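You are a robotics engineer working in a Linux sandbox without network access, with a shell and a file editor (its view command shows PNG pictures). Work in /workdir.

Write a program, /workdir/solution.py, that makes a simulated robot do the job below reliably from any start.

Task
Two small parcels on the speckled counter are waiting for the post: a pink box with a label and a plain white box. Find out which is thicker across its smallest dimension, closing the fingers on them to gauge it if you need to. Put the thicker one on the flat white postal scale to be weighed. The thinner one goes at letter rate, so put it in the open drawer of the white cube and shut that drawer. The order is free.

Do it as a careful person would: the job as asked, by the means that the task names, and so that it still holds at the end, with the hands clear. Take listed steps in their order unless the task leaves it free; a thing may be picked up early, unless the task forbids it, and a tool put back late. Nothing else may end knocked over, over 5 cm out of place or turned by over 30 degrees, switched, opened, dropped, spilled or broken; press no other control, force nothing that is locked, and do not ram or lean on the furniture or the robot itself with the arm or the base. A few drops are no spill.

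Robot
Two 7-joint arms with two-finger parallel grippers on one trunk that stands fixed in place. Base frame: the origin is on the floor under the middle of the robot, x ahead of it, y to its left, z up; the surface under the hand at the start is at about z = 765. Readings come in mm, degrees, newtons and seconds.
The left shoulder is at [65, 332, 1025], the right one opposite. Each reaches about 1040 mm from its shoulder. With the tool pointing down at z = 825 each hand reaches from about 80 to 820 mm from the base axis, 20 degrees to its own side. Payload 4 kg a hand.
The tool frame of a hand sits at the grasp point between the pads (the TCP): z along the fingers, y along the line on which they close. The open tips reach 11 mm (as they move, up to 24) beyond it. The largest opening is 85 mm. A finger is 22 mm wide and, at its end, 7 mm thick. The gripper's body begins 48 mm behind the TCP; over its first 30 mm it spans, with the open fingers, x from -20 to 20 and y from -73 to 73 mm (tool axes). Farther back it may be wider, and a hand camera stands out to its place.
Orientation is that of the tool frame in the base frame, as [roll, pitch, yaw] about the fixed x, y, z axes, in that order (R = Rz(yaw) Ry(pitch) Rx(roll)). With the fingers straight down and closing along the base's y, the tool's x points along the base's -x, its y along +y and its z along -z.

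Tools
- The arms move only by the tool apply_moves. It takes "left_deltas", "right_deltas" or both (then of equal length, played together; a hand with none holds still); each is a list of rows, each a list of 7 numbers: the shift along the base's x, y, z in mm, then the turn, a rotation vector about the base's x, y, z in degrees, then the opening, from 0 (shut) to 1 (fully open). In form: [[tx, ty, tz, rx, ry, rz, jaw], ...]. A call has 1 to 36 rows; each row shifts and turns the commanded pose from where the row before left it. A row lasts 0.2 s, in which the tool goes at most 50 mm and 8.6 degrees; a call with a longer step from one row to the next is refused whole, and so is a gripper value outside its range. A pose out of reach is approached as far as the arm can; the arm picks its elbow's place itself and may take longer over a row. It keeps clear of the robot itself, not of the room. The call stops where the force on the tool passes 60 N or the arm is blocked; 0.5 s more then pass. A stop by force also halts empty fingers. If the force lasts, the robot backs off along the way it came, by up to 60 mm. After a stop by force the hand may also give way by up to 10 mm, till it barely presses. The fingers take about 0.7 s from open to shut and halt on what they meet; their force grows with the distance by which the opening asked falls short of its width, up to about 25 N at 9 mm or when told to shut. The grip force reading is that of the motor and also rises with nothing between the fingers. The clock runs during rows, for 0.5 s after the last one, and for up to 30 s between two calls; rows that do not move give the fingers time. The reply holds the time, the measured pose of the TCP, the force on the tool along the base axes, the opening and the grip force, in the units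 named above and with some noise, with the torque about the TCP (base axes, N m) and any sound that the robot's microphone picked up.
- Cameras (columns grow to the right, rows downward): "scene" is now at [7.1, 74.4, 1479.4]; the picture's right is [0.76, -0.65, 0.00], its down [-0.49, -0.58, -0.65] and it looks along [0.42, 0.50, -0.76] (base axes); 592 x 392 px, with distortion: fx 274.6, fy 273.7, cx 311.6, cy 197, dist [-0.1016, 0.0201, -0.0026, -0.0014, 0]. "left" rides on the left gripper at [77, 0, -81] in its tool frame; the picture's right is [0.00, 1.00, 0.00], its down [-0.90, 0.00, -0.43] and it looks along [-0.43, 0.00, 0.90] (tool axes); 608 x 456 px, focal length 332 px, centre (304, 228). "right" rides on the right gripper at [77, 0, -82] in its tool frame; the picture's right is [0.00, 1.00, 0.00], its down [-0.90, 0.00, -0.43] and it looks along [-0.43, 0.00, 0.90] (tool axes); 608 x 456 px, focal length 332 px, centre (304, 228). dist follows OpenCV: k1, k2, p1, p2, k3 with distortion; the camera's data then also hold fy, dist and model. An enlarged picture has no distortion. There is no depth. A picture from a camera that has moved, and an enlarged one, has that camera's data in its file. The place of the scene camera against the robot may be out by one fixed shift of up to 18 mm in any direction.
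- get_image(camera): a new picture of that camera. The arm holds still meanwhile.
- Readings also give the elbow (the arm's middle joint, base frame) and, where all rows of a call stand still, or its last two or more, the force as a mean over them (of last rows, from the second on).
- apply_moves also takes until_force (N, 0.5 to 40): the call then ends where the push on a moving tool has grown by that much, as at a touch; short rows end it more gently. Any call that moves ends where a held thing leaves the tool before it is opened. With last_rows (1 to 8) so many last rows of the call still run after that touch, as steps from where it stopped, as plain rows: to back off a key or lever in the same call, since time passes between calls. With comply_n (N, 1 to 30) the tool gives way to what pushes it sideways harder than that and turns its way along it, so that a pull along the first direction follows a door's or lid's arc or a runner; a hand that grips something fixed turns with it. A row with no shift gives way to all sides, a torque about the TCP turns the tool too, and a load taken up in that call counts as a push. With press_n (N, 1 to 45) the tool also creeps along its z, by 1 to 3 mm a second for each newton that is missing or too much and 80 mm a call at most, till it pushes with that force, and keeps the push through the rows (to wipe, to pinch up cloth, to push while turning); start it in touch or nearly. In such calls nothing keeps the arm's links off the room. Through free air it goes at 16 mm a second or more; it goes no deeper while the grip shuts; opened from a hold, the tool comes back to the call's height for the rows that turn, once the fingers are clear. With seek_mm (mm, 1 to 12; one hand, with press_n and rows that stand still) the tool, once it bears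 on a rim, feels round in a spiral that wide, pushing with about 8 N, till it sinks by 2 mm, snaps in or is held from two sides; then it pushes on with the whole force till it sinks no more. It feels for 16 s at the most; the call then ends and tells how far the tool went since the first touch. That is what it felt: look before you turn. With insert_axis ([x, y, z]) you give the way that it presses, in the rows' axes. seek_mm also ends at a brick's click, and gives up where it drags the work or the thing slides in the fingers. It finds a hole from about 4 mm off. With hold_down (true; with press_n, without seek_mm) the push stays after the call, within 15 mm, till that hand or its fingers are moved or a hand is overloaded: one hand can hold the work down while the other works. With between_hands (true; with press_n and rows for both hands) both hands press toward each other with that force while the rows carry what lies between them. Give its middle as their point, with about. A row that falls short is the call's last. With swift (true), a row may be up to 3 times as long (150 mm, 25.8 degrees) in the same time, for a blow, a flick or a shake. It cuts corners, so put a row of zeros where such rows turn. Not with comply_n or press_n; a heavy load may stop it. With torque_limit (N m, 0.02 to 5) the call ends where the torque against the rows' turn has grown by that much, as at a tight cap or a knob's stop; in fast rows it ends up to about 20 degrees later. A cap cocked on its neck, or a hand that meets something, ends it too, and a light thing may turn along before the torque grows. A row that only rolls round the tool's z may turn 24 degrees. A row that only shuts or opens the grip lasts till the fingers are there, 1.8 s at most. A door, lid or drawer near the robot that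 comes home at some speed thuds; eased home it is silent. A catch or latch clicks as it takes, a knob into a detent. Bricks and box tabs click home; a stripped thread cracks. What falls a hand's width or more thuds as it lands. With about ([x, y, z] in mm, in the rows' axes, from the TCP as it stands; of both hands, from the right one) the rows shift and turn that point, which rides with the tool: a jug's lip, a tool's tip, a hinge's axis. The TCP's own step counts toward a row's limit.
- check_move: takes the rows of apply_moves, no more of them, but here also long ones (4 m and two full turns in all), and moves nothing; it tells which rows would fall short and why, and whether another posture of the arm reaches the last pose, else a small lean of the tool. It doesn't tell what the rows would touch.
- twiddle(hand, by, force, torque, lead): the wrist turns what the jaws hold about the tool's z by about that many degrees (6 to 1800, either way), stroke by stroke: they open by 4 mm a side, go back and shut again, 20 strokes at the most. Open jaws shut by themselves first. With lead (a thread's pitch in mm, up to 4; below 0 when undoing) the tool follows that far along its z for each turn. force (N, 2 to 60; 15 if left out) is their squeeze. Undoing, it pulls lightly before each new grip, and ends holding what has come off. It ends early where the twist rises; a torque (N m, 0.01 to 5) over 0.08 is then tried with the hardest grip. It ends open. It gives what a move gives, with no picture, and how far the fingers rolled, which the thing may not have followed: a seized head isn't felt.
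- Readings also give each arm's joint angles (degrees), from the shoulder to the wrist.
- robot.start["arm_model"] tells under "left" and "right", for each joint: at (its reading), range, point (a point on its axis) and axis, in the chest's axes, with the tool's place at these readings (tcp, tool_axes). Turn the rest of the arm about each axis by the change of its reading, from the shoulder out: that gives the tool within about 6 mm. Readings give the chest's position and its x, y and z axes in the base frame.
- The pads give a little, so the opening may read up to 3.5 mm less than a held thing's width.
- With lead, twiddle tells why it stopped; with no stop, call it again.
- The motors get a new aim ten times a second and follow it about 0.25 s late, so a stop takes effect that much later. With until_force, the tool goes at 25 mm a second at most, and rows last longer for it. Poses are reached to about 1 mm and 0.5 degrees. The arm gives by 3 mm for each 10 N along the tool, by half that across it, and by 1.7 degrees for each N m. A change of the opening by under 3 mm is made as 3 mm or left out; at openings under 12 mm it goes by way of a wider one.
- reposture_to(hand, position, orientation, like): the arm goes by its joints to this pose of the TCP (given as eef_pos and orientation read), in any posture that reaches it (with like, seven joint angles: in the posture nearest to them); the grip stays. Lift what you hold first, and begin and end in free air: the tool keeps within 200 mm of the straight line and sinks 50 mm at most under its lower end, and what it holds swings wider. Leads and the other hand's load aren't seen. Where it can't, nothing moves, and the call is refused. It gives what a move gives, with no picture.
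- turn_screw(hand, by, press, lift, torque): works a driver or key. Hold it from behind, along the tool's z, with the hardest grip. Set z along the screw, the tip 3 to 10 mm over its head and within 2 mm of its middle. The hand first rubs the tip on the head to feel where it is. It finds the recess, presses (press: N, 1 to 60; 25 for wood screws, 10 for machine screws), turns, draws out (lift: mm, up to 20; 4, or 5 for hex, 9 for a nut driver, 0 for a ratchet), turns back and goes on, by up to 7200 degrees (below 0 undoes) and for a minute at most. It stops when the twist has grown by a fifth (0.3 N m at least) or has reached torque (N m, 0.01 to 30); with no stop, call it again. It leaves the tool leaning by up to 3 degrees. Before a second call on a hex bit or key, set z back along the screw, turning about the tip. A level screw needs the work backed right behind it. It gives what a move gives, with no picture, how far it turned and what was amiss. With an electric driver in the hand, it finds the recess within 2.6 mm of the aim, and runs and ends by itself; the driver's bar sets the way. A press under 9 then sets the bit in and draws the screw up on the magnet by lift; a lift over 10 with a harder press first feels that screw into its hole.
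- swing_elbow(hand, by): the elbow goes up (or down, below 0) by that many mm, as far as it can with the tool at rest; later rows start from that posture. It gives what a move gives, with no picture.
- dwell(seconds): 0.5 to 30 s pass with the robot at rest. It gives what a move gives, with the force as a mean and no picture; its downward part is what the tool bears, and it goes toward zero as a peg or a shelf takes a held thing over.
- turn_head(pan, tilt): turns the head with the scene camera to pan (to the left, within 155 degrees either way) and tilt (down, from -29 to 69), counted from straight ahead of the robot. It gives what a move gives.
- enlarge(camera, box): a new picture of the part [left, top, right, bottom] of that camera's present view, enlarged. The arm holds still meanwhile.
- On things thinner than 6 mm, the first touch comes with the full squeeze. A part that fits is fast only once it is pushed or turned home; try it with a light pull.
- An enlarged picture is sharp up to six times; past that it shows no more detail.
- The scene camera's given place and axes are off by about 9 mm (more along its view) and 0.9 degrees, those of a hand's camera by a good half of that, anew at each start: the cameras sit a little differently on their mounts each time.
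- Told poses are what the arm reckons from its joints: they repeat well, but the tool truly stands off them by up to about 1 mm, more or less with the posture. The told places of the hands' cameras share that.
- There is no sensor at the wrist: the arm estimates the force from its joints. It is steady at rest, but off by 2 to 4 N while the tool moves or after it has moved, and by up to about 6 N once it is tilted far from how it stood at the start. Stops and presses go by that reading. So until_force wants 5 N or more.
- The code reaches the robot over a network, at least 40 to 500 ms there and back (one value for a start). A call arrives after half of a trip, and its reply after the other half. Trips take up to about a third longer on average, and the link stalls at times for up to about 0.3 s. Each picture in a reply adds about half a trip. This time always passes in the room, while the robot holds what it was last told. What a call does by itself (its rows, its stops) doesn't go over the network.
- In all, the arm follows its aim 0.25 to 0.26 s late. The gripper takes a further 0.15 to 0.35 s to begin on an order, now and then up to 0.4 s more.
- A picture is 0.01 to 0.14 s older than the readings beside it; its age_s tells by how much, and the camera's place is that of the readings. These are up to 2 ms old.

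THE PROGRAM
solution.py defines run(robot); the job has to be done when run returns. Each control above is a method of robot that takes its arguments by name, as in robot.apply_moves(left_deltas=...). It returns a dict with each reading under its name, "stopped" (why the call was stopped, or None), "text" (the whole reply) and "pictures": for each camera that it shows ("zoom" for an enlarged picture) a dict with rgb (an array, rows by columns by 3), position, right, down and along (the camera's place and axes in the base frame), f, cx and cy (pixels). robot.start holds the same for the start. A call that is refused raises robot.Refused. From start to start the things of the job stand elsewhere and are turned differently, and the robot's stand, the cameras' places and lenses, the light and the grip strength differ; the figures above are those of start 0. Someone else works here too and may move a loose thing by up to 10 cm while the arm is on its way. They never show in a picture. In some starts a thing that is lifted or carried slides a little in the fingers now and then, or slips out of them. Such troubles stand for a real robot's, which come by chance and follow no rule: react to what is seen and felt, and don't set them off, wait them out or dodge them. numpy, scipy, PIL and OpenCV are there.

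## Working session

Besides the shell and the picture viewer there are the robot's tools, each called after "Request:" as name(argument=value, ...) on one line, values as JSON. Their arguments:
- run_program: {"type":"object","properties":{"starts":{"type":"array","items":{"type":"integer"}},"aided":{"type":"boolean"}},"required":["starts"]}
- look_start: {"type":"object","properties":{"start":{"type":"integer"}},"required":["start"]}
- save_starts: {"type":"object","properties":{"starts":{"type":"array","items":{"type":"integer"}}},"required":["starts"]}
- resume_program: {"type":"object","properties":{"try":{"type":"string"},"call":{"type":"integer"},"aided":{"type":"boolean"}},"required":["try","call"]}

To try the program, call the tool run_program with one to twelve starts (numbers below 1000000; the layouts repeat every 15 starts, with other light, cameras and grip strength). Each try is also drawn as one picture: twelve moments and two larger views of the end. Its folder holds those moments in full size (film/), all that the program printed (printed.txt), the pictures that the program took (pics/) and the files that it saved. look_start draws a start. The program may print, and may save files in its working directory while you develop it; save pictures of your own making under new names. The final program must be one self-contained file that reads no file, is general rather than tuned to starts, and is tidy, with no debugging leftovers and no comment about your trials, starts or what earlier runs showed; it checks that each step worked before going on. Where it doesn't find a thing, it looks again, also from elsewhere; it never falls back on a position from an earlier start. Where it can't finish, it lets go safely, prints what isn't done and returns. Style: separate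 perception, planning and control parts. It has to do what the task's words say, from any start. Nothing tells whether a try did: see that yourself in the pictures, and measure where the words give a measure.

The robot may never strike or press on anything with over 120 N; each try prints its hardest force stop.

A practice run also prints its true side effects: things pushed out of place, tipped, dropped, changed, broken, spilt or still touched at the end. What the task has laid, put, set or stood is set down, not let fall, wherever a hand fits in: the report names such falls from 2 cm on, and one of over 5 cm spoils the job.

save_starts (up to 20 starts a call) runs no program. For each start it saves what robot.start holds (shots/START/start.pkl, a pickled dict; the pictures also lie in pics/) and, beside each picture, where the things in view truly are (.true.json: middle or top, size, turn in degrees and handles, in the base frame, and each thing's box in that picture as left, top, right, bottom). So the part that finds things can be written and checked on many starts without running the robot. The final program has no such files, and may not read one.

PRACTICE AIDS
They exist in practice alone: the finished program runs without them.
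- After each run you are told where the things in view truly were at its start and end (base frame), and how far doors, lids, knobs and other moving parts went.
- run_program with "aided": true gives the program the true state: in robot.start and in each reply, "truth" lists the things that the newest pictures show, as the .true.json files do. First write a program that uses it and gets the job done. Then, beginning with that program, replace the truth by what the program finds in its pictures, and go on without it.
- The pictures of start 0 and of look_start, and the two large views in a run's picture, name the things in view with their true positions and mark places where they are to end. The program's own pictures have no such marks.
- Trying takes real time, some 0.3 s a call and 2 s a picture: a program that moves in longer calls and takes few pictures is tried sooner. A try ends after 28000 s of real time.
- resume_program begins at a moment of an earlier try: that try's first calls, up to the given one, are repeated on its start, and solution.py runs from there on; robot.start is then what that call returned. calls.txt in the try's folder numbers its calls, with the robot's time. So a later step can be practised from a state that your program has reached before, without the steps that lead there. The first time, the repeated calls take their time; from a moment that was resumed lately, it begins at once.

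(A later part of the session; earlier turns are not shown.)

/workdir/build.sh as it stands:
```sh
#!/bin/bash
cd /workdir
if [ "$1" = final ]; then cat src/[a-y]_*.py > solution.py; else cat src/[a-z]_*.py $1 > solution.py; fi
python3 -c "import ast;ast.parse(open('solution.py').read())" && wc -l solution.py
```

```bash
cd /workdir && cat src/f_ctl.py; cat brief.py; cat src/z_dev.py
```

```text
# ======================================================================================================================
# Control: the robot's calls
# ======================================================================================================================

MAX_ROWS = 36
FAST, CAREFUL, SLOW, CREEP = 36.0, 16.0, 5.0, 2.0  # mm a row
TAP = 0.35     # mm by which each tap of the fingers closes further than the one before
SQUEEZE = 3.4  # mm by which the opening asked falls short of a parcel's width: firm, yet light for a carton


class Setback(Exception):
    """A step did not work out; it may when it is tried afresh."""


class Arm:
    """The left arm with its gripper and camera."""

    def __init__(self, robot):
        self.robot, self.reading = robot, robot.start
        self.opening, self.holding = MAX_OPENING, False
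        self.mount = np.zeros(6)

    @property
    def pose(self):
        axes = Rotation.from_euler("xyz", self.reading["left_orientation"], degrees=True).as_matrix()
        return Pose.of(self.reading["left_eef_pos"], axes)

    @property
    def width(self):
        return self.reading["left_gripper_width"]

    @property
    def grip_force(self):
        return self.reading["left_gripper_force"]

    @property
    def force(self):
        return np.array(self.reading["left_contact_force"])

    def command(self, control, **arguments):
        try:
            self.reading = control(**arguments)
        except self.robot.Refused as refusal:
            raise Setback(f"the robot refused a move ({refusal})") from refusal

    def get_ready(self):
        """Takes the right hand out of the way and the left one home, with its elbow up and its wrist unwound."""
        rows = 14
        left = [*(HOME.position - self.pose.position), 0, 0, (HOME.heading - self.pose.heading - 90) % 360 - 270]
        right = [*(RIGHT_HAND_REST - self.reading["right_eef_pos"]), 0, 0, -70]
        self.command(self.robot.apply_moves, left_deltas=[[*(np.array(left) / rows).tolist(), 1]] * rows,
                     right_deltas=[[*(np.array(right) / rows).tolist(), 1]] * rows)
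        self.unwind()

    def unwind(self):
        """Goes home by the joints from high in free air."""
        self.command(self.robot.reposture_to, hand="left", position=HOME.position.tolist(),
                     orientation=[180, 0, HOME.heading], like=HOME_POSTURE)

    def look(self):
        picture = self.robot.get_image(camera="left")["pictures"]["left"]
        return View(picture, self.pose, self.width, self.mount)

    def move(self, poses, stride=FAST, **guard):
        """Goes through the poses in straight lines. Tells whether it ended early at a touch, given until_force."""
        track = [self.pose]
        for pose in poses:
            track += track[-1].steps_to(pose, stride)
        rows = [[*(b.position - a.position).tolist(),
                 *Rotation.from_matrix(b.axes @ a.axes.T).as_rotvec(degrees=True).tolist(), self.opening / MAX_OPENING]
                for a, b in zip(track, track[1:])]
        for first in range(0, len(rows), MAX_ROWS):
            self.command(self.robot.apply_moves, left_deltas=rows[first:first + MAX_ROWS], **guard)
            stopped = self.reading["stopped"] or ""
            if self.holding and (self.grip_force < 1.5 or "left the tool" in stopped):
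                self.holding = False
                raise Setback("it slipped out of the fingers")
            if "until_force" in guard and "as much as was asked" in stopped:
                return True
            if stopped:
                raise Setback(f"the arm {stopped}")
        if np.linalg.norm(self.pose.position - track[-1].position) > 10:
            raise Setback("the arm fell short of its aim")
        return False

    def feel_along(self, poses):
        """A guarded move through what should be free air."""
        if self.move(poses, SLOW, until_force=8):
            raise Setback("the hand touched something on its way")

    def touch(self, shift):
        """Creeps along a shift till the hand or its load bears on something. Tells whether it does."""
        return self.move([self.pose.shifted(shift)], CREEP, until_force=6)

    def push(self, goal, most):
        """Pushes on to a pose, unless that takes more than so much force. Tells whether it got there."""
        way = goal.position - self.pose.position
        for _ in range(4):
            if not self.move([goal], SLOW, until_force=14):
                return True
            if -self.force @ way / np.linalg.norm(way) > most:
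                break
        return False

    def set_opening(self, *openings):
        jaws = np.clip(np.array(openings) / MAX_OPENING, 0, 1).tolist()
        self.opening, self.holding = jaws[-1] * MAX_OPENING, False
        self.command(self.robot.apply_moves, left_deltas=[[0, 0, 0, 0, 0, 0, jaw] for jaw in jaws])

    def close_to(self, opening):
        """Closes the fingers by way of a wider opening, since they make no small changes."""
        self.set_opening(opening + 7, opening)

    def gauge(self, expected):
        """Taps something about this wide, ever closer, till the fingers just bear on it, and tells its width.

        Fingers that stop between a light touch and a firm grip can chatter and dent a carton; fine taps avoid that.
        """
        for opening in np.arange(expected + 2.8, expected - 6, -TAP):
            self.close_to(opening)
            if self.grip_force > 1.3:
                return (self.width + opening) / 2 + 0.5
        raise Setback("the fingers closed on nothing")

    def grip(self, expected):
        self.close_to(self.gauge(expected) - SQUEEZE)
        if self.grip_force < 2.5:
            raise Setback("the fingers did not take hold")
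        self.holding = True
import sys,glob,re,pickle
for d in sorted(glob.glob(f'runs/{sys.argv[1]}_*'),key=lambda d:int(d.split('start')[1])):
    print('==',d[5:])
    for l in open(d+'/out.txt'):
        if re.search(r'^## (test|Setback|Not|The \w+ parcel (c|f))|refind|label_side|plan_drag|shifted_scale -> B|Traceback|Error|out of reach',l): print('  ',l.rstrip()[:150])


# ---- dev logging only ----
import pickle, time, traceback, builtins
_out = open('out.txt', 'w', buffering=1)
_LOG = []
def _d(*a): builtins.print(*a, file=_out)
def print(*a): builtins.print(*a); _d('##', *a)
np.set_printoptions(precision=1, suppress=True, linewidth=200)
def _fmt(x):
    if isinstance(x, Box): return f'Box({x.centre} {x.size} yaw={x.yaw:.0f} tilt={x.tilt:.0f})'
    if isinstance(x, Pose): return f'Pose({x.position} {x.angles})'
    if isinstance(x, Reach): return f'Reach({_fmt(x.pose)} open={x.opening:.0f} room={x.room:.1f} out={[p.position.round().tolist() for p in x.way_out]})'
    if isinstance(x, Cube): return f'Cube({x.origin} {x.yaw:.1f} {x.opening:.0f})'
    if isinstance(x, (list, tuple)): return '[' + ', '.join(map(_fmt, x)) + ']'
    return str(x)
_last = {}
def _trace(name):
    f = globals()[name]
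    def g(*a, **k):
        t = time.process_time(); r = f(*a, **k)
        if name in ('best_of', 'fit_box'): _last['s'] = r[1]; return r
        _d(f'  {name} -> {_fmt(r)} t={time.process_time()-t:.1f}', f"s={_last.get('s',0):.2f}" if name.startswith(('track','refind','shifted','find')) else '')
        if name.startswith(('track_p', 'track_h', 'shifted_s', 'refind')) and _LOG:
            b = r if r is None or name != 'track_held' else a[0].hand.carry(r)
            _LOG[-1].setdefault('fits', []).append((name, None if b is None else (b.centre, b.size, b.axes), _last.get('s')))
        return r
    globals()[name] = g
for _n in 'best_of fit_box calibrate_mount find_cube find_scale find_parcel refind_parcel track_parcel track_held label_side shifted_scale drawer_opening plan_grasp plan_release plan_carry plan_drag'.split():
    if _n in globals(): _trace(_n)
class _Spy:
    def __init__(s, robot): s.r = robot; s.start = robot.start; s.Refused = robot.Refused; s.state = robot.start; s.n = 0
    def __getattr__(s, name):
        f = getattr(s.r, name)
        def g(**k):
            r = f(**k); s.n += 1
            if name == 'get_image':
                who = traceback.extract_stack()[-3].name
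                _LOG.append(dict(tag=who, cam='left', pic=r['pictures']['left'], truth=r.get('truth'), state={k: v for k, v in s.state.items() if k not in ('pictures', 'truth')}))
                _d(f'{s.n} pic {len(_LOG)-1} {who}')
            else:
                s.state = r
                who = '/'.join(fr.name for fr in traceback.extract_stack()[-6:-2])
                extra = {k: v for k, v in r.items() if k not in s.start and 'joints allow' not in k and k != 'truth' and 'mean force' not in k and not k.startswith('stopped')}
                _d(s.n, who, r['time_s'], r['left_eef_pos'], np.round(r['left_orientation']), 'q', np.round(r['left_joint angles']).astype(int), 'F', r['left_contact_force'], 'w', r['left_gripper_width'], r['left_gripper_force'], (r['stopped'] or '')[:70], extra or '')
            return r
        return g
_run = run
def run(robot):
    try: _run(_Spy(robot))
    except Exception:
        _d(traceback.format_exc()); raise
    finally: pickle.dump(_LOG, open('log.pkl', 'wb'))
```

```bash
cd /workdir && cat src/c_fit.py src/d_find.py
```

```text
# ======================================================================================================================
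# Perception: fitting shapes to pictures. Support is about 0 for nothing and towards 1 for a clear sight of the shape.
# ======================================================================================================================

BOX_EDGES = np.array([(i, i | bit) for i in range(8) for bit in (1, 2, 4) if not i & bit])
BOX_EDGE_FACES = np.sign(CORNERS[BOX_EDGES].sum(1))
EDGE_STOPS = np.linspace(0.1, 0.9, 9, dtype=np.float32)


def edge_support(view, ends, slack):
    """For line segments between pairs of pixels: how well the picture's edges back each, and how much each counts."""
    starts = ends[..., 0, :].astype(np.float32)
    along = ends[..., 1, :].astype(np.float32) - starts
    length = np.linalg.norm(along, axis=-1) + 1e-6
    pixels = starts[..., None, :] + along[..., None, :] * EDGE_STOPS[:, None]
    found = cv2.remap(view.edges[slack], pixels.reshape(len(ends), -1, 2), None, cv2.INTER_LINEAR)
    found = np.einsum("nekc->nec", found.reshape(*length.shape, -1, 3)) / len(EDGE_STOPS)
    dx, dy = along[..., 0] / length, along[..., 1] / length
    weight = np.minimum(length / 50, 1)
    return (found[..., 0] * (dy * dy - dx * dx) - found[..., 1] * 2 * dx * dy) * weight, found[..., 2] * weight


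def box_support(views, colour, centres, sizes, axes, slack):
    """The support for each of many cuboids, from their visible edges and the colour within their outlines."""
    corners = centres[:, None] + (CORNERS * sizes[:, None]) @ axes.transpose(0, 2, 1)
    support, weight = np.zeros(len(centres)), np.ones(len(centres))
    for view in views:
        eye = np.einsum("ni,nij->nj", view.camera[0] - centres, axes)
        facing = (BOX_EDGE_FACES * eye[:, None] > sizes[:, None] / 2).any(-1)
        pixels = view.project(corners)
        backed, counts = ((part * facing).sum(1) for part in edge_support(view, pixels[:, BOX_EDGES], slack))
        inside = (0.55 * pixels + 0.45 * pixels.mean(1, keepdims=True)).astype(np.float32)
        filled = cv2.remap(getattr(view, colour), inside, None, cv2.INTER_LINEAR, borderValue=1).mean(1)
        support += backed - 0.25 * (1 - filled) * counts
        weight += counts
    return support / weight


def cube_support(views, guesses, slack):
    """The support for the cube at each row of x, y, yaw and drawer opening."""
    ends = Cube.outline(guesses[:, 3]) @ turn("z", guesses[:, 2]).transpose(0, 2, 1)[:, None]
    ends += (guesses[:, :3] * LEVEL + UP * COUNTER_HEIGHT)[:, None, None]
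    backed, counts = np.sum([edge_support(view, view.project(ends), slack) for view in views], (0, 3))
    return backed / (counts + 6)


def maximise(score, spread, rounds=9, trials=240):
    """Cross-entropy search round zero for the parameters that score best; those with no spread stay zero."""
    random, free = np.random.default_rng(0), np.flatnonzero(spread)
    best, scatter = np.zeros(len(spread)), np.diag(np.asarray(spread, float)[free] ** 2)
    for _ in range(rounds):
        tried = np.tile(best, (trials, 1))
        tried[1:, free] += random.multivariate_normal(np.zeros(len(free)), scatter, trials - 1, method="cholesky")
        elite = tried[np.argsort(score(tried))[-trials // 10:]]
        best, scatter = elite.mean(0), 0.3 * scatter + 0.7 * np.cov(elite[:, free].T)
    return best, float(score(best[None])[0])


def varied(box, changes):
    """Centres, sizes and axes of a box after rows of shift, turn and growth (from its foot up) in its own axes."""
    sizes = np.maximum(box.size + changes[:, 6:], 8)
    centres = box.to_world(changes[:, :3] + UP * (sizes - box.size) / 2)
    return centres, sizes, box.axes @ Rotation.from_rotvec(changes[:, 3:6], degrees=True).as_matrix()


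def fit_box(views, colour, box, shift, twist, growth=(0, 0, 0), slacks=(1.5, 0), trials=240):
    """The best-supported cuboid within about this shift, twist and growth of a guess, and its support."""
    spread = np.array([*shift, *twist, *growth], float)
    for slack in slacks:
        change, support = maximise(lambda changes: box_support(views, colour, *varied(box, changes), slack),
                                   spread, trials=trials)
        box, spread = Box(*(part[0] for part in varied(box, change[None]))), 0.4 * spread
    return box, support


def fit_size(views, colour, box):
    """Like fit_box for a standing cuboid, but first tries each face over a long way, one at a time."""
    for axis, side in 2 * [(0, 1), (0, -1), (1, 1), (1, -1), (2, 0)]:
        changes = np.zeros((71, 9))
        changes[:, 6 + axis] = np.arange(-35, 36)
        changes[:, axis] = side * changes[:, 6 + axis] / 2
        options = varied(box, changes)
        best = box_support(views, colour, *options, 0).argmax()
        box = Box(*(part[best] for part in options))
    box, support = fit_box(views, colour, box, (1.5, 1.5, 0), (0, 0, 2), (2, 2, 2), slacks=(0,))
    return box.upright(), support


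def fit_cube(views, cube, spread):
    guess, spread = np.array([*cube.origin[:2], cube.yaw, cube.opening]), np.array(spread, float)
    for slack in (1.5, 0):
        change, support = maximise(lambda changes: cube_support(views, guess + changes, slack), spread)
        guess, spread = guess + change, 0.4 * spread
    return Cube(np.array([*guess[:2], COUNTER_HEIGHT]), *guess[2:]), support


def standing(feet, sizes):
    """Centres, sizes and axes of upright cuboids on these spots, turned at random."""
    sizes = np.broadcast_to(sizes, feet.shape)
    return feet + UP * sizes / 2, sizes, turn("z", np.random.default_rng(1).uniform(0, 180, len(feet)))


def leaning(feet, size, obstacles):
    """Centres, sizes and axes of a cuboid on these spots, in the ways in which it would lean on an obstacle."""
    ways = []
    for sizes, yaw, lean in itertools.product(itertools.permutations(size), range(0, 360, 10), (12, 20, 28, 38)):
        box = Box(0 * UP, np.array(sizes), turn("z", yaw) @ turn("y", lean))
        centres = feet + UP * box.extent(UP) / 2
        ways += [(centre, box.size, box.axes) for centre in centres[np.abs(gaps([box], obstacles, centres)) < 2]]
    return [np.array(part) for part in zip(*ways)]


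def best_guesses(views, colour, cuboids, count):
    """Of many cuboids, given by their centres, sizes and axes, the few best that are not alike."""
    centres, sizes, axes = cuboids
    rough = np.concatenate([box_support(views, colour, centres[batch], sizes[batch], axes[batch], 3)
                            for batch in np.array_split(np.arange(len(centres)), 1 + len(centres) // 2000)])
    guesses = []
    for _ in range(count):
        i = rough.argmax()
        guesses.append(Box(centres[i], sizes[i], axes[i]))
        rough[(np.linalg.norm(centres - centres[i], axis=1) < 12) & (np.abs(axes[..., 0] @ axes[i, :, 0]) > 0.978)] = -1
    return guesses


def best_of(fits):
    return max(fits, key=lambda fit: fit[1], default=(None, 0.0))


# ======================================================================================================================
# Perception: finding the things of the job. Each function returns None for what it does not see clearly.
# ======================================================================================================================

SURE_SUPPORT = 0.65
CLEAR_SUPPORT = 0.5
TRACK_SUPPORT = 0.43
HELD_SUPPORT = 0.27
CUBE_SUPPORT = 0.4


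def colour_votes(views, colour, points):
    """For a raster of points, the share of the near views that show the colour there."""
    sees = [view.sees(points) & (span(points, view.camera[0]) < 480) for view in views]
    votes = sum(seen * view.sample(getattr(view, colour), points) for view, seen in zip(views, sees))
    return (votes / np.maximum(sum(sees), 2)).astype(np.float32)


def peaks(points, strength, count, apart):
    """The places on the counter under the highest values of a map, at least so far apart."""
    places = []
    while len(places) < count and strength.max() > 0:
        places.append(points.reshape(-1, 3)[strength.argmax()] * LEVEL + UP * COUNTER_HEIGHT)
        strength = np.where(span(points, places[-1]) < apart, 0, strength)
    return places


def scattered(place, deviation, count):
    return place + np.random.default_rng(2).normal(0, deviation, (count, 3)) * LEVEL


def find_cube(views):
    guesses = np.array(list(itertools.product(range(480, 820, 8), range(640, 1000, 8), (-6, 0, 6), (170, 200, 230))))
    rough = np.concatenate([cube_support(views, batch, 3) for batch in np.array_split(guesses, 30)])
    fits = []
    for _ in range(8):
        x, y, yaw, opening = guess = guesses[rough.argmax()]
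        fits.append(fit_cube(views, Cube(np.array([x, y, COUNTER_HEIGHT]), yaw, opening), (6, 5, 2, 10)))
        rough[np.abs(guesses - guess).max(1) < 12] = -1
    cube, support = best_of(fits)
    return track_cube(views, cube) if support > CUBE_SUPPORT else None


def track_cube(views, cube):
    """The cube close to where it was; its doubled edges call for several guesses."""
    guesses = [replace(cube, origin=cube.to_world([shift, 0, 0]), opening=cube.opening + shift + slide)
               for shift in (-10, 0, 10) for slide in (-9, 0, 9)]
    cube, support = best_of(fit_cube(views, guess, (2, 3, 0.5, 3)) for guess in guesses)
    return cube if support > CUBE_SUPPORT else None


def drawer_opening(views, cube):
    """How far the drawer of a cube at a known place stands open."""
    guesses = np.array([(*cube.origin[:2], cube.yaw, opening) for opening in range(0, 240)])
    return float(guesses[cube_support(views, guesses, 0).argmax(), 3])


def find_scale(views):
    """The scale, with the end that bears its display towards its own -y."""
    points = grid(COUNTER_HEIGHT + SCALE_SIZE[2], 3)
    votes = colour_votes(views, "white", points)
    scale, support = best_of(
        fit_box(views, "white", guess, (6, 6, 0), (0, 0, 3))
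        for place in peaks(points, cv2.blur(votes, (55, 55)) - cv2.blur(votes, (95, 95)), 5, 120)
        for guess in best_guesses(views, "white", standing(scattered(place, 16, 3000), SCALE_SIZE), 3))
    if support < CLEAR_SUPPORT:
        return None

    def markings(box):
        patch = box.to_world(SCALE_DISPLAY.to_world(np.concatenate([CORNERS, CORNERS / 2]) * SCALE_DISPLAY.size))[None]
        return sum((view.sees(patch) * (1 - view.sample(view.white, patch))).sum() for view in views)

    return max(scale, replace(scale, axes=scale.axes @ turn("z", 180)), key=markings)


def shifted_scale(view, scale):
    """The scale at its new place, if the picture shows that it was moved."""
    _, staying = fit_box([view], "white", scale, (3, 3, 0), (0, 0, 1))
    feet = scattered(scale.centre - UP * scale.size / 2, 60, 20000)
    moved, support = best_of(fit_box([view], "white", guess, (6, 6, 0), (0, 0, 3))
                             for guess in best_guesses([view], "white", standing(feet, scale.size), 6))
    if support < max(TRACK_SUPPORT, staying + 0.15):
        return None
    return moved if moved.axes[:, 0] @ scale.axes[:, 0] > 0 else replace(moved, axes=moved.axes @ turn("z", 180))


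def find_parcel(views, colour, cube, scale):
    """The parcel of this colour on the counter, with its three sizes measured."""
    points = grid(COUNTER_HEIGHT, 3)
    votes = [colour_votes(views, colour, points + UP * height) for height in (15, 50)]
    strength = np.max([blur(vote, 5) - blur(vote, 16) for vote in votes], 0) - 0.1
    taken = np.any([box.covers(points, 10) for box in [scale, cube.drawer_floor] + cube.parts], 0)
    sizes = np.random.default_rng(3).uniform([20, 50, 15], [80, 120, 125], (5000, 3))
    fits = []
    for place in peaks(points, strength * ~taken, 8, 50):
        guesses = best_guesses(views, colour, standing(scattered(place, 8, len(sizes)), sizes), 5)
        rough, _ = best_of(fit_box(views, colour, guess, (4, 4, 0), (0, 0, 6), (8, 8, 8)) for guess in guesses)
        box, support = fit_size(views, colour, rough)
        if 12 < box.size.min() and box.size.max() < 160:
            fits.append((box, support))
        if best_of(fits)[1] > SURE_SUPPORT:
            break
    box, support = best_of(fits)
    return box if support > CLEAR_SUPPORT else None


def refind_parcel(views, colour, scene, near, radius):
    """A measured parcel anywhere round a point: on any of its faces, on any surface, or leaning on something."""
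    points = grid(COUNTER_HEIGHT + 25, 3)
    cells = points[(colour_votes(views, colour, points) > 0.55) & (span(points, near) < radius)]
    if len(cells) < 10:
        return None
    random = np.random.default_rng(4)
    count = int(np.clip(15 * len(cells), 6000, 80000))
    feet = scattered(cells[random.integers(len(cells), size=count)], 4, count)
    feet[:, 2] = scene.ground(feet)
    size = scene.parcels[colour].size

    def credible(box):
        return (box.bottom > COUNTER_HEIGHT - 8 and gaps([box], scene.cube.parts)[0] > -8
                and any(view.sees(box.corners[None]).mean() > 0.6 for view in views))

    def search(cuboids):
        """The best fit from these guesses; one that is tilted from its guess has to be clearly better."""
        fits = [fit_box(views, colour, guess, (6, 6, 1.5), (0, 0, 6))
                for guess in best_guesses(views, colour, cuboids, 12)]
        tilted = [fit_box(views, colour, box, (8, 8, 8), (10, 10, 6), slacks=(3, 1.5, 0), trials=600)
                  for box, _ in sorted(fits, key=lambda fit: -fit[1])[:5]]
        fits += [(box, support - 0.04) for box, support in tilted if box.tilt > 3]
        return best_of(fit for fit in fits if credible(fit[0]))

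    box, support = search(standing(feet, random.permuted(np.tile(size, (count, 1)), axis=1)))
    if support < SURE_SUPPORT:
        ways = leaning(feet[~scene.scale.covers(feet)][:count // 30], size, scene.obstacles(colour))
        if ways:
            box, support = best_of([(box, support), search(ways)])
    return box.upright() if support > CLEAR_SUPPORT else None


def track_parcel(view, colour, box):
    """The parcel if it is within a few mm of where it was."""
    box, support = fit_box([view], colour, box, (3.5, 3.5, 0), (0, 0, 2.5))
    return box if support > TRACK_SUPPORT else None


def track_held(view, colour, held):
    """The parcel between the fingers, in the tool frame; it may have slid down or swung about the pads."""
    guess = view.hand.carry(held)
    box, support = best_of(
        fit_box([view], colour, replace(guess, centre=guess.centre - slide * UP), shift, (swing, 0, 1), slacks=(3, 1.5))
        for slide in (0, 10, 20, 30) for shift, swing in (((1.5, 2, 3), 1.5), ((1.5, 5, 6), 6)))
    return box.seen_from(view.hand.position, view.hand.axes) if support > HELD_SUPPORT else None


def label_side(views, box):
    """The direction in which the pink parcel's label faces; it is on one of the two largest faces."""
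    normal, evidence = box.axes[:, box.size.argmin()], 0.0
    for view in views:
        slant = normal @ (view.camera[0] - box.centre) / np.linalg.norm(view.camera[0] - box.centre)
        patch = box.to_world(0.3 * CORNERS * box.size)[None] + np.sign(slant) * normal * box.size.min() / 2
        label = view.sample(view.pink_patches[1].astype(np.float32), patch)
        evidence += slant * (view.sample(view.pink, patch) * (2 * label - 1)).sum()
    return normal if evidence > 0 else -normal
```

```bash
cd /workdir && cat src/e_plan.py
```

```text
# ======================================================================================================================
# Planning: hand poses and the ways between them. Each function returns None where it finds no room.
# ======================================================================================================================

LEAST_ROOM = 3.0
AMPLE_ROOM = 14.0
GRASP_DEPTH, DEEPEST_GRASP = 16.0, 36.0  # of the TCP under a parcel's top
CARRY_HEIGHT = COUNTER_HEIGHT + 45  # of a carried parcel's foot: low, yet it may slide in the fingers
DRAW_BACK = 60.0

HOME = Pose(np.array([400.0, 380.0, 1100.0]), 90)
HOME_POSTURE = [-8, 5, 0, 90, 0, 85, -82]
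RIGHT_HAND_REST = np.array([330.0, -400.0, 1120.0])
SURVEY = [Pose(np.array(position, float), *angles) for position, angles in [
    ((380, 450, 1100), (90, 0)), ((330, 180, 1100), (90, 0)), ((620, 130, 1100), (0, 0)), ((640, 420, 1100), (0, 12)),
    ((560, 60, 1100), (-90, 0)), ((500, 330, 1100), (-90, 0)), ((300, 450, 1080), (-90, -15))]]
SURVEY_CHANGES = [((0, 0, 0), 1.0), ((0, -35, -50), 0.8), ((-50, -10, -70), 0.6)]  # a shift, and a share of the heading


def survey_poses(attempt):
    """Views over the whole counter from where nothing stands in the way; each further attempt looks from elsewhere."""
    shift, share = SURVEY_CHANGES[attempt]
    return [replace(pose.shifted(shift), heading=share * pose.heading) for pose in SURVEY]


def room_at(pose, parts, obstacles, shifts=np.zeros((1, 3))):
    """The least gap between the obstacles and boxes that ride with the hand, for each shift of the hand."""
    return gaps([pose.carry(part) for part in parts], obstacles, shifts)


def has_room(poses, parts, obstacles, needed):
    """Whether the straight ways from pose to pose leave this much room."""
    return all(room_at(pose, parts, obstacles)[0] >= needed
               for start, goal in zip(poses, poses[1:]) for pose in start.steps_to(goal, 15, 10))


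def close_views(scene, point):
    """Three poses that look down on a point of the counter from different sides."""
    poses = []
    for heading in (80, 0, -80):
        pose = Pose(point * LEVEL + turn("z", heading) @ [30, 0, 0] + UP * TRAVEL_HEIGHT, heading)
        pose = replace(pose, position=np.clip(pose.position, [260, -100, 0], [760, scene.cube.origin[1] - 200, 2000]))
        while room_at(pose, hand_parts(MAX_OPENING), scene.obstacles())[0] < 25:
            pose = pose.shifted([0, -10, 0])
        poses.append(pose)
    return poses


def drawer_views(cube):
    """Three poses over the open drawer that between them see all of its floor."""
    across = cube.drawer_middle - 30
    return [Pose(cube.to_world([across, side, TRAVEL_HEIGHT - COUNTER_HEIGHT]), cube.yaw + 90, tilt)
            for side, tilt in ((-110, 12), (-55, 8), (10, 0))]


def side_view(cube):
    """A pose from which the drawer's side shows, however far it is open."""
    return Pose(cube.to_world([-290, -215, 265]), cube.yaw - 90, -5)


def plan_route(start, goal, parts, obstacles):
    """The shortest way with at most one corner that leaves ample room, or as much as its ends have."""
    needed = min(AMPLE_ROOM, *(room_at(pose, parts, obstacles)[0] - 1 for pose in (start, goal)))
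    if needed < 1:
        return None
    height = max(start.position[2], goal.position[2])
    corners = [np.array([x, y, height]) for x in range(280, 700, 50) for y in range(-50, 700, 50)]
    corners.sort(key=lambda corner: span(corner, start.position) + span(corner, goal.position))
    routes = [[goal]] + [[replace(end, position=corner), goal] for corner in corners for end in (goal, start)]
    if max(abs(start.tilt), abs(goal.tilt)) > 30:  # turning at a slant would swing the wrist past the shoulder
        routes.insert(0, [Pose(end.position, end.heading) for end in (start, goal)] + [goal])
    return next((route for route in routes if all(map(within_reach, route[:-1]))
                 and has_room([start] + route, parts, obstacles, needed)), None)


def plan_exit(pose, parts, obstacles, height):
    """The way back along the fingers and up towards a height, swerving where that gives more room; and its room."""
    drawn = -pose.axes[:, 2] * np.clip((height - pose.position[2]) / -pose.axes[2, 2], 0, DRAW_BACK)
    rise = max(height - pose.position[2] - drawn[2], 0)
    while rise > 10 and not within_reach(pose.shifted(drawn + UP * rise)):
        rise -= 10

    def way(swerve, begin, end):
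        return np.array([0 * UP, drawn, drawn + UP * min(begin, rise),
                         drawn + swerve + UP * min(end, rise), drawn + swerve + UP * rise])

    def room(ways):
        shares = np.linspace(0, 1, 5)[:, None]
        shifts = ways[:, :-1, None] * (1 - shares) + ways[:, 1:, None] * shares
        return room_at(pose, parts, obstacles, shifts.reshape(-1, 3)).reshape(len(ways), -1)

    ways = way(0 * UP, 0, 0)[None]
    if room(ways)[0, 5:].min() < AMPLE_ROOM and rise > 0:
        swerves = sorted(itertools.product(range(-36, 37, 12), range(-36, 37, 12), [0]), key=np.linalg.norm)
        ways = np.array([way(np.array(swerve), *ramp) for swerve in swerves for ramp in ((0, 45), (20, 55), (0, 90))])
    rooms = np.minimum(room(ways), AMPLE_ROOM)
    best = np.argmax(np.round(rooms[:, 5:].min(1) + rooms.mean(1), 1))
    corners = [shift for shift, last in zip(ways[best][1:], ways[best]) if np.linalg.norm(shift - last) > 1]
    return [pose.shifted(shift) for shift in corners], float(rooms[best].min())


@dataclass(frozen=True)
class Reach:
    """A pose among the things, with the way out from it; the way in is the same backwards."""
    pose: Pose
    opening: float
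    way_out: list
    room: float


def approachable(pose):
    return within_reach(pose) and within_reach(pose.shifted(-DRAW_BACK * pose.axes[:, 2]))


def best_reach(options, parts_for, obstacles, height):
    """Of options (cost, pose, opening), the cheapest once a lack of room is added to the cost."""
    def total(cost, room):
        return cost + 2 * max(AMPLE_ROOM - room, 0)

    placed = [(total(cost, room), cost, pose, opening) for cost, pose, opening in options if approachable(pose)
              for room in room_at(pose, parts_for(opening), obstacles) if room >= LEAST_ROOM]
    best, lowest = None, np.inf
    for bound, cost, pose, opening in sorted(placed, key=lambda option: option[0])[:25]:
        if bound >= lowest:
            break
        way_out, room = plan_exit(pose, parts_for(opening), obstacles, height)
        if room >= LEAST_ROOM and total(cost, room) < lowest:
            best, lowest = Reach(pose, opening, way_out, room), total(cost, room)
    return best


def fingertips(pose, opening):
    return np.concatenate([pose.carry(part).corners for part in hand_parts(opening)[:2]])


def grasp_options(box):
    """Grasps from above across the narrower side, upright or leaning, central or not."""
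    width, length, height = box.size
    for side, lean, share in itertools.product((1, -1), (0, 15, -15, 30, -30), (0, 0.25, -0.25)):
        closing, down = side * box.axes[:, 0], -box.axes[:, 2]
        along = np.cross(closing, down)
        pose = Pose.of(box.centre + share * length * along + (GRASP_DEPTH - height / 2) * down,
                       np.column_stack([along, closing, down]) @ turn("y", lean))
        pose = pose.shifted(down / down[2] * max(box.bottom + 3.5 - fingertips(pose, width)[:, 2].min(), 0))
        cost = 0.3 * abs(lean) + 0.1 * np.hypot(pose.tilt, pose.roll) + 0.3 * abs(share * length) + 0.02 * pose.twist
        yield from with_openings(cost, pose, width)


def turning_options(box, label):
    """Slanting grasps that allow a quarter turn towards lying label up: the side that the hand leans to comes up."""
    up = box.axes[:, 2]
    sides = [sense * box.axes[:, 1 - across] for across in (0, 1) for sense in (1, -1)
             if box.size[across] <= WIDEST_GRASP]
    for side, lean in itertools.product(sides, (45, 38, 52)):
        if label @ side < max(label @ other for other in sides) - 0.5:
            continue
        back = np.cos(np.radians(lean)) * up + np.sin(np.radians(lean)) * side
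        closing = np.cross(min(up, side, key=box.extent), back)  # the camera is on top when the hand is lowest
        closing /= np.linalg.norm(closing)
        pose = Pose.of(box.centre, np.column_stack([np.cross(back, closing), closing, -back]))
        tips = fingertips(pose, box.extent(closing)) - box.centre
        drawn = max(0, box.extent(back) / 2 - DEEPEST_GRASP,
                    *((3.5 - box.extent(top) / 2 - (tips @ top).min()) / (back @ top) for top in (up, side)))
        yield from with_openings(0.3 * abs(lean - 45) + 0.05 * pose.twist, pose.shifted(back * drawn),
                                 box.extent(closing))


def with_openings(cost, pose, width):
    return [(cost - 0.01 * opening, pose, opening)
            for opening in {min(width + spare, MAX_OPENING) for spare in (36, 22, 13)}]


def plan_grasp(scene, colour, options_for=grasp_options):
    box = scene.parcels[colour]
    return best_reach(options_for(box), hand_parts, scene.obstacles(colour, box.bottom) + [box], TRAVEL_HEIGHT)


def plan_turn(scene, colour, label):
    """A grasp for turning a parcel that lies on the counter."""
    box = scene.parcels[colour]
    if scene.ground(box.centre) != COUNTER_HEIGHT or box.tilt > 5:
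        return None
    return plan_grasp(scene, colour, partial(turning_options, label=label))


def drag_options(box, shift, obstacles):
    """Poses of the shut hand, upright or leaning, with its fingertips on a parcel's top and room to go by a shift."""
    ahead = shift / np.linalg.norm(shift)
    to_edge = 1 / np.max(np.abs(ahead @ box.axes) / (box.size / 2))
    leans = [(0, 0)] + list(itertools.product((6, 14, 24), range(0, 360, 45)))
    for heading, (lean, side), share in itertools.product(range(-180, 180, 45), leans, (0, 0.6)):
        spot = box.to_world(UP * box.size / 2) + share * to_edge * ahead
        pose = Pose.of(spot, turn("z", side) @ turn("y", lean) @ turn("z", -side) @ Pose(spot, heading).axes)
        pose = pose.shifted(-pose.axes[:, 2] * finger_reach(0))
        pose = pose.shifted(UP * (spot[2] - fingertips(pose, 0)[:, 2].min()))
        if room_at(pose, hand_parts(0), obstacles, np.outer((0, 0.5, 1), shift)).min() >= LEAST_ROOM:
            yield 0.3 * lean + 5 * share + 0.02 * pose.twist, pose, 0


def plan_drag(scene, colour):
    """For a hemmed-in parcel: where the fingertips press on it, and a shift that draws it into the open."""
    def frees(shift):
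        return plan_grasp(scene.supposing(colour, replace(box, centre=box.centre + shift)), colour)

    box = scene.parcels[colour]
    obstacles = scene.obstacles(colour, box.bottom)
    shifts = np.array([turn("z", angle) @ [length, 0, 0] for length in (20, 40, 65, 90) for angle in range(0, 360, 30)])
    passing = np.min([gaps([box], obstacles, share * shifts) for share in (0.25, 0.5, 0.75, 1)], 0)
    shifts = shifts[passing > min(gaps([box], obstacles)[0] - 1, LEAST_ROOM)]
    column = Box(box.centre + UP * 150, box.size + UP * 300, turn("z", box.yaw))
    openness = np.minimum(gaps([column], obstacles, shifts), 50) - 0.1 * np.linalg.norm(shifts, axis=1)
    shifts = shifts[np.argsort(-openness)][:16]
    for shift in itertools.chain(filter(frees, shifts), shifts):
        touch = best_reach(drag_options(box, shift, obstacles), hand_parts, obstacles, TRAVEL_HEIGHT)
        if touch:
            return touch, shift
    return None


def hover_over(reach, box):
    """The pose on the way in at which the fingertips are still just clear of the parcel's top."""
    sunk = box.size[2] / 2 - box.to_local(fingertips(reach.pose, reach.opening))[:, 2].min()
    back = -reach.pose.axes[:, 2]
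    return reach.pose.shifted(back * min((sunk + 18) / (back @ box.axes[:, 2]), DRAW_BACK))


@dataclass(frozen=True)
class Place:
    """Somewhere to set a parcel down."""
    name: str
    surface: Box
    spots: list                # each a cost, a point for the parcel's middle and a heading for the hand
    rim: float                 # the height at which the parcel's foot comes in over the place
    way_in: np.ndarray = None  # from over a spot to where the parcel waits before it comes in

    def bears(self, box):
        return self.surface.covers(box.corners, 4).all() and abs(box.bottom - self.surface.top) < 8 and box.tilt < 6


def on_the_scale(scene):
    """The parcel comes in low over the front edge, long side first, so that it would not topple should it slip."""
    pan, facing = scene.pan, scene.scale.axes[:, 0] * np.sign(scene.scale.axes[0, 0])
    spots = [(0.5 * abs(y) + 0.1 * abs(twist), pan.to_world([0, y, 0]), bearing(facing) + twist)
             for y in (0, -15) for twist in (0, 90, -90, 180)]
    return Place("on the scale", pan, spots, pan.top + 10, -facing * (SCALE_SIZE[0] / 2 + 62))


def in_the_drawer(scene):
    cube = scene.cube
    spots = [(0.2 * abs(x) + 0.05 * abs(y + 25) + 0.1 * abs(heading - 90),
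              cube.to_world([cube.drawer_middle + x, y, 0]), cube.yaw + heading)
             for x in (0, -7, -14) for y in (-25, -55, 5, 35) for heading in (90, 0, -90)]
    return Place("in the drawer", cube.drawer_floor, spots, COUNTER_HEIGHT + cube.RIM + 40,
                 cube.to_world([0, -265, 0]) - cube.origin)


def on_the_counter(scene, colour, hand):
    """Free spots of the counter; the best are in the open and near to how the hand stands."""
    x, y, _ = scene.cube.origin
    surface = Box.between((max(x - 370, 290), x), (100, y - 260), (COUNTER_HEIGHT - 10, COUNTER_HEIGHT))
    points = grid(COUNTER_HEIGHT, 30).reshape(-1, 3)
    points = points[surface.covers(points, -30)]
    rooms = gaps([Box.between((-1, 1), (-1, 1), (0, 200))], scene.obstacles(colour), points)
    spots = [(0.03 * span(point, hand.position) + 0.2 * max(120 - room, 0) + 0.03 * abs(heading - hand.heading),
              point, heading) for point, room in zip(points, rooms) if room > 75 for heading in range(-120, 180, 15)]
    return Place("on the counter", surface, sorted(spots, key=lambda spot: spot[0]), CARRY_HEIGHT)


def plan_release(scene, colour, place, held, label=None):
    """Where the hand stands when the parcel that it holds rests on the place, with its third axis up.

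    Given where its label faces in the tool frame, the parcel is set down so that it can be turned further if need be.
    """
    opening = min(held.size[0] + 13, MAX_OPENING)
    parts, obstacles = hand_parts(opening) + [held], scene.obstacles(colour, place.surface.top)

    def turnable(pose):
        astray = [replace(pose.shifted([-6, 0, 0]), heading=pose.heading + error) for error in (-4, 4)]
        return all(plan_turn(scene.supposing(colour, hand.carry(held)), colour, hand.axes @ label) for hand in astray)

    def suits(pose):
        return (approachable(pose) and room_at(pose, parts, obstacles)[0] >= LEAST_ROOM
                and (label is None or label @ held.axes[:, 2] > 0.5 or turnable(pose)))

    def options():
        for cost, spot, heading in place.spots:
            axes = turn("z", heading - bearing(held.axes[0])) @ held.axes.T
            middle = spot * LEVEL + UP * (place.surface.top + held.size[2] / 2)
            pose = Pose.of(middle - axes @ held.centre, axes)
            if suits(pose):
                yield cost + 0.01 * pose.twist, pose, opening

    return best_reach(itertools.islice(options(), 30), lambda _: parts, obstacles, place.rim + height_over_foot(held))


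def height_over_foot(held):
    return held.size[2] / 2 - held.axes[:, 2] @ held.centre


def plan_carry(scene, colour, held, start, goal):
    """A low way for a held parcel, if it can be had one from which it would fall on nothing but the counter."""
    parts, obstacles = hand_parts(held.size[0]) + [held], scene.obstacles(colour)
    fallen = replace(held, centre=held.centre - start.axes[2] * (start.carry(held).bottom - COUNTER_HEIGHT))
    route = None
    if all(scene.ground(pose.position) == COUNTER_HEIGHT for pose in (start, goal)):
        route = plan_route(start, goal, parts + [fallen], obstacles)
    route = route or plan_route(start, goal, parts, obstacles)
    if route is None:
        high = [pose.at_height(TRAVEL_HEIGHT + 20) for pose in (start, goal)]
        over = plan_route(*high, parts, obstacles)
        route = over and [high[0]] + over + [goal]
    return route


def plan_push(cube):
    """For shutting the drawer with the fingertips beside its handle: the way there, and the pose when it is home."""
    tilt = 55
    tips = finger_reach(0) * np.sin(np.radians(tilt)) + 11 * np.cos(np.radians(tilt))
    before = cube.drawer_face - tips - 20
    ready = Pose(cube.to_world([before, -70, 120]), cube.yaw, tilt)
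    home = replace(ready, position=cube.to_world([cube.FRONT - tips, -70, 120]))
    return [ready.at_height(TRAVEL_HEIGHT), ready], home
```

```bash
cd /workdir && python3 brief.py 018 | head -120; ./build.sh
```

```text
== 018_start0
   ## test: survey fails
   ## Not seen yet: scale.
   ## test drop row 2, pan x 710
   ## Setback with the white parcel: test drop.
     refind_parcel -> Box([584.5 421.6 823.5] [48.6 88.5 98.9] yaw=96 tilt=15) t=4.5 s=0.79
   ## test: refind fails
     refind_parcel -> None t=13.7 s=0.41
     refind_parcel -> Box([584.4 421.6 823.8] [48.6 88.5 98.9] yaw=-84 tilt=15) t=27.3 s=0.76
   ## test drop row 2, pan x 710
   ## Setback with the white parcel: test drop.
     refind_parcel -> Box([587.8 421.1 823.8] [48.6 88.5 98.9] yaw=-86 tilt=16) t=11.6 s=0.82
   ## test drop row 1, pan x 710
   ## Setback with the white parcel: test drop.
     refind_parcel -> Box([582.1 426.4 823.2] [48.6 88.5 98.9] yaw=91 tilt=14) t=4.8 s=0.80
   ## test drop row 3, pan x 710
   ## Setback with the white parcel: test drop.
     refind_parcel -> Box([596.8 428.5 825.1] [48.6 88.5 98.9] yaw=-91 tilt=18) t=4.5 s=0.80
== 018_start4
   ## test: survey fails
   ## Not seen yet: scale.
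   ## test drop row 2, pan x 610
   ## Setback with the white parcel: test drop.
     refind_parcel -> Box([478.7 353.6 824.2] [48.7 87.8 98.9] yaw=-96 tilt=13) t=13.6 s=0.61
   ## test: refind fails
     refind_parcel -> None t=14.8 s=0.33
     refind_parcel -> Box([478.  353.3 824.4] [48.7 87.8 98.9] yaw=-97 tilt=12) t=28.2 s=0.69
   ## test drop row 1, pan x 610
   ## Setback with the white parcel: test drop.
     refind_parcel -> Box([484.1 346.8 824.8] [48.7 87.8 98.9] yaw=91 tilt=14) t=4.6 s=0.68
   ## test drop row 2, pan x 610
   ## Setback with the white parcel: test drop.
     refind_parcel -> Box([478.9 341.2 823.6] [48.7 87.8 98.9] yaw=97 tilt=13) t=5.2 s=0.71
   ## test drop row 1, pan x 610
   ## Setback with the white parcel: test drop.
     refind_parcel -> Box([482.1 348.7 824.2] [48.7 87.8 98.9] yaw=92 tilt=13) t=4.8 s=0.66
== 018_start6
   ## test: survey fails
   ## Not seen yet: scale.
   ## test: survey fails
   ## Not seen yet: scale.
   ## test drop row 3, pan x 659
   ## Setback with the white parcel: test drop.
     refind_parcel -> Box([549.1 297.3 827.7] [48.2 88.5 98.8] yaw=-89 tilt=19) t=14.8 s=0.69
   ## test: refind fails
     refind_parcel -> None t=13.5 s=0.36
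     refind_parcel -> Box([548.8 297.5 827.1] [48.2 88.5 98.8] yaw=-89 tilt=19) t=25.9 s=0.70
   ## Setback with the white parcel: it slipped out of the fingers.
     refind_parcel -> Box([534.3 294.7 824.2] [48.2 88.5 98.8] yaw=-90 tilt=14) t=5.1 s=0.72
   ## test drop row 2, pan x 659
   ## Setback with the white parcel: test drop.
     refind_parcel -> Box([525.9 307.6 824. ] [48.2 88.5 98.8] yaw=-92 tilt=12) t=13.3 s=0.64
   ## test drop row 3, pan x 659
   ## Setback with the white parcel: test drop.
     refind_parcel -> Box([550.6 300.9 827.3] [48.2 88.5 98.8] yaw=-91 tilt=20) t=12.3 s=0.74
   ## test drop row 1, pan x 659
   ## Setback with the white parcel: test drop.
     refind_parcel -> Box([530.3 299.3 824. ] [48.2 88.5 98.8] yaw=89 tilt=13) t=4.2 s=0.67
== 018_start7
   ## test: survey fails
   ## Not seen yet: scale.
   ## test: survey fails
   ## Not seen yet: scale.
   ## test drop row 2, pan x 611
   ## Setback with the white parcel: test drop.
     refind_parcel -> Box([490.4 339.5 824.7] [48.2 88.3 99. ] yaw=93 tilt=16) t=4.8 s=0.76
   ## test: refind fails
     refind_parcel -> None t=14.2 s=0.38
     refind_parcel -> Box([490.  339.4 825.2] [48.2 88.3 99. ] yaw=-87 tilt=16) t=24.3 s=0.70
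   ## test drop row 2, pan x 611
   ## Setback with the white parcel: test drop.
     refind_parcel -> Box([481.3 352.4 823.9] [48.2 88.3 99. ] yaw=-95 tilt=13) t=4.6 s=0.67
   ## test drop row 2, pan x 611
   ## Setback with the white parcel: test drop.
     refind_parcel -> Box([495.7 345.3 825.9] [48.2 88.3 99. ] yaw=88 tilt=17) t=4.6 s=0.78
   ## test drop row 3, pan x 611
   ## Setback with the white parcel: test drop.
     refind_parcel -> Box([496.1 343.9 825.7] [48.2 88.3 99. ] yaw=90 tilt=17) t=4.3 s=0.76
== 018_start9
   ## test: survey fails
   ## Not seen yet: scale.
   ## test: survey fails
   ## Not seen yet: scale.
   ## test drop row 2, pan x 661
   ## Setback with the white parcel: test drop.
     refind_parcel -> Box([546.7 383.1 825.3] [47.3 88.8 99.1] yaw=-91 tilt=18) t=13.9 s=0.79
   ## test: refind fails
     refind_parcel -> None t=14.0 s=0.44
     refind_parcel -> Box([546.8 383.  826.3] [47.3 88.8 99.1] yaw=-91 tilt=17) t=24.5 s=0.72
   ## test drop row 3, pan x 661
   ## Setback with the white parcel: test drop.
     refind_parcel -> Box([547.3 383.2 826.1] [47.3 88.8 99.1] yaw=90 tilt=18) t=4.8 s=0.77
   ## test drop row 1, pan x 661
   ## Setback with the white parcel: test drop.
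     refind_parcel -> Box([538.9 378.7 824.6] [47.3 88.8 99.1] yaw=94 tilt=15) t=4.7 s=0.77
   ## test drop row 1, pan x 661
   ## Setback with the white parcel: test drop.
     refind_parcel -> Box([529.3 382.1 822.7] [47.3 88.8 99.1] yaw=91 tilt=13) t=4.3 s=0.71
== 018_start12
   ## test: survey fails
   ## Not seen yet: scale.
   ## test: survey fails
   ## Not seen yet: scale.
   ## test drop row 2, pan x 659
   ## Setback with the white parcel: test drop.
     refind_parcel -> Box([533.1 221.1 823.2] [48.1 88.4 99.4] yaw=88 tilt=14) t=4.9 s=0.82
   ## test: refind fails
     refind_parcel -> None t=16.6 s=0.45
     refind_parcel -> Box([533.  221.2 823.9] [48.1 88.4 99.4] yaw=88 tilt=14) t=11.8 s=0.75
   ## test drop row 2, pan x 659
   ## Setback with the white parcel: test drop.
     refind_parcel -> Box([526.3 207.1 822.5] [48.1 88.4 99.4] yaw=-84 tilt=13) t=4.6 s=0.78
   ## test drop row 2, pan x 659
   ## Setback with the white parcel: test drop.
     refind_parcel -> Box([535.2 213.2 823.4] [48.1 88.4 99.4] yaw=90 tilt=15) t=4.5 s=0.80
   ## test drop row 3, pan x 659
   ## Setback with the white parcel: test drop.
     refind_parcel -> Box([539.6 216.  823.9] [48.1 88.4 99.4] yaw=-94 tilt=16) t=11.2 s=0.82
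1678 solution.py
```

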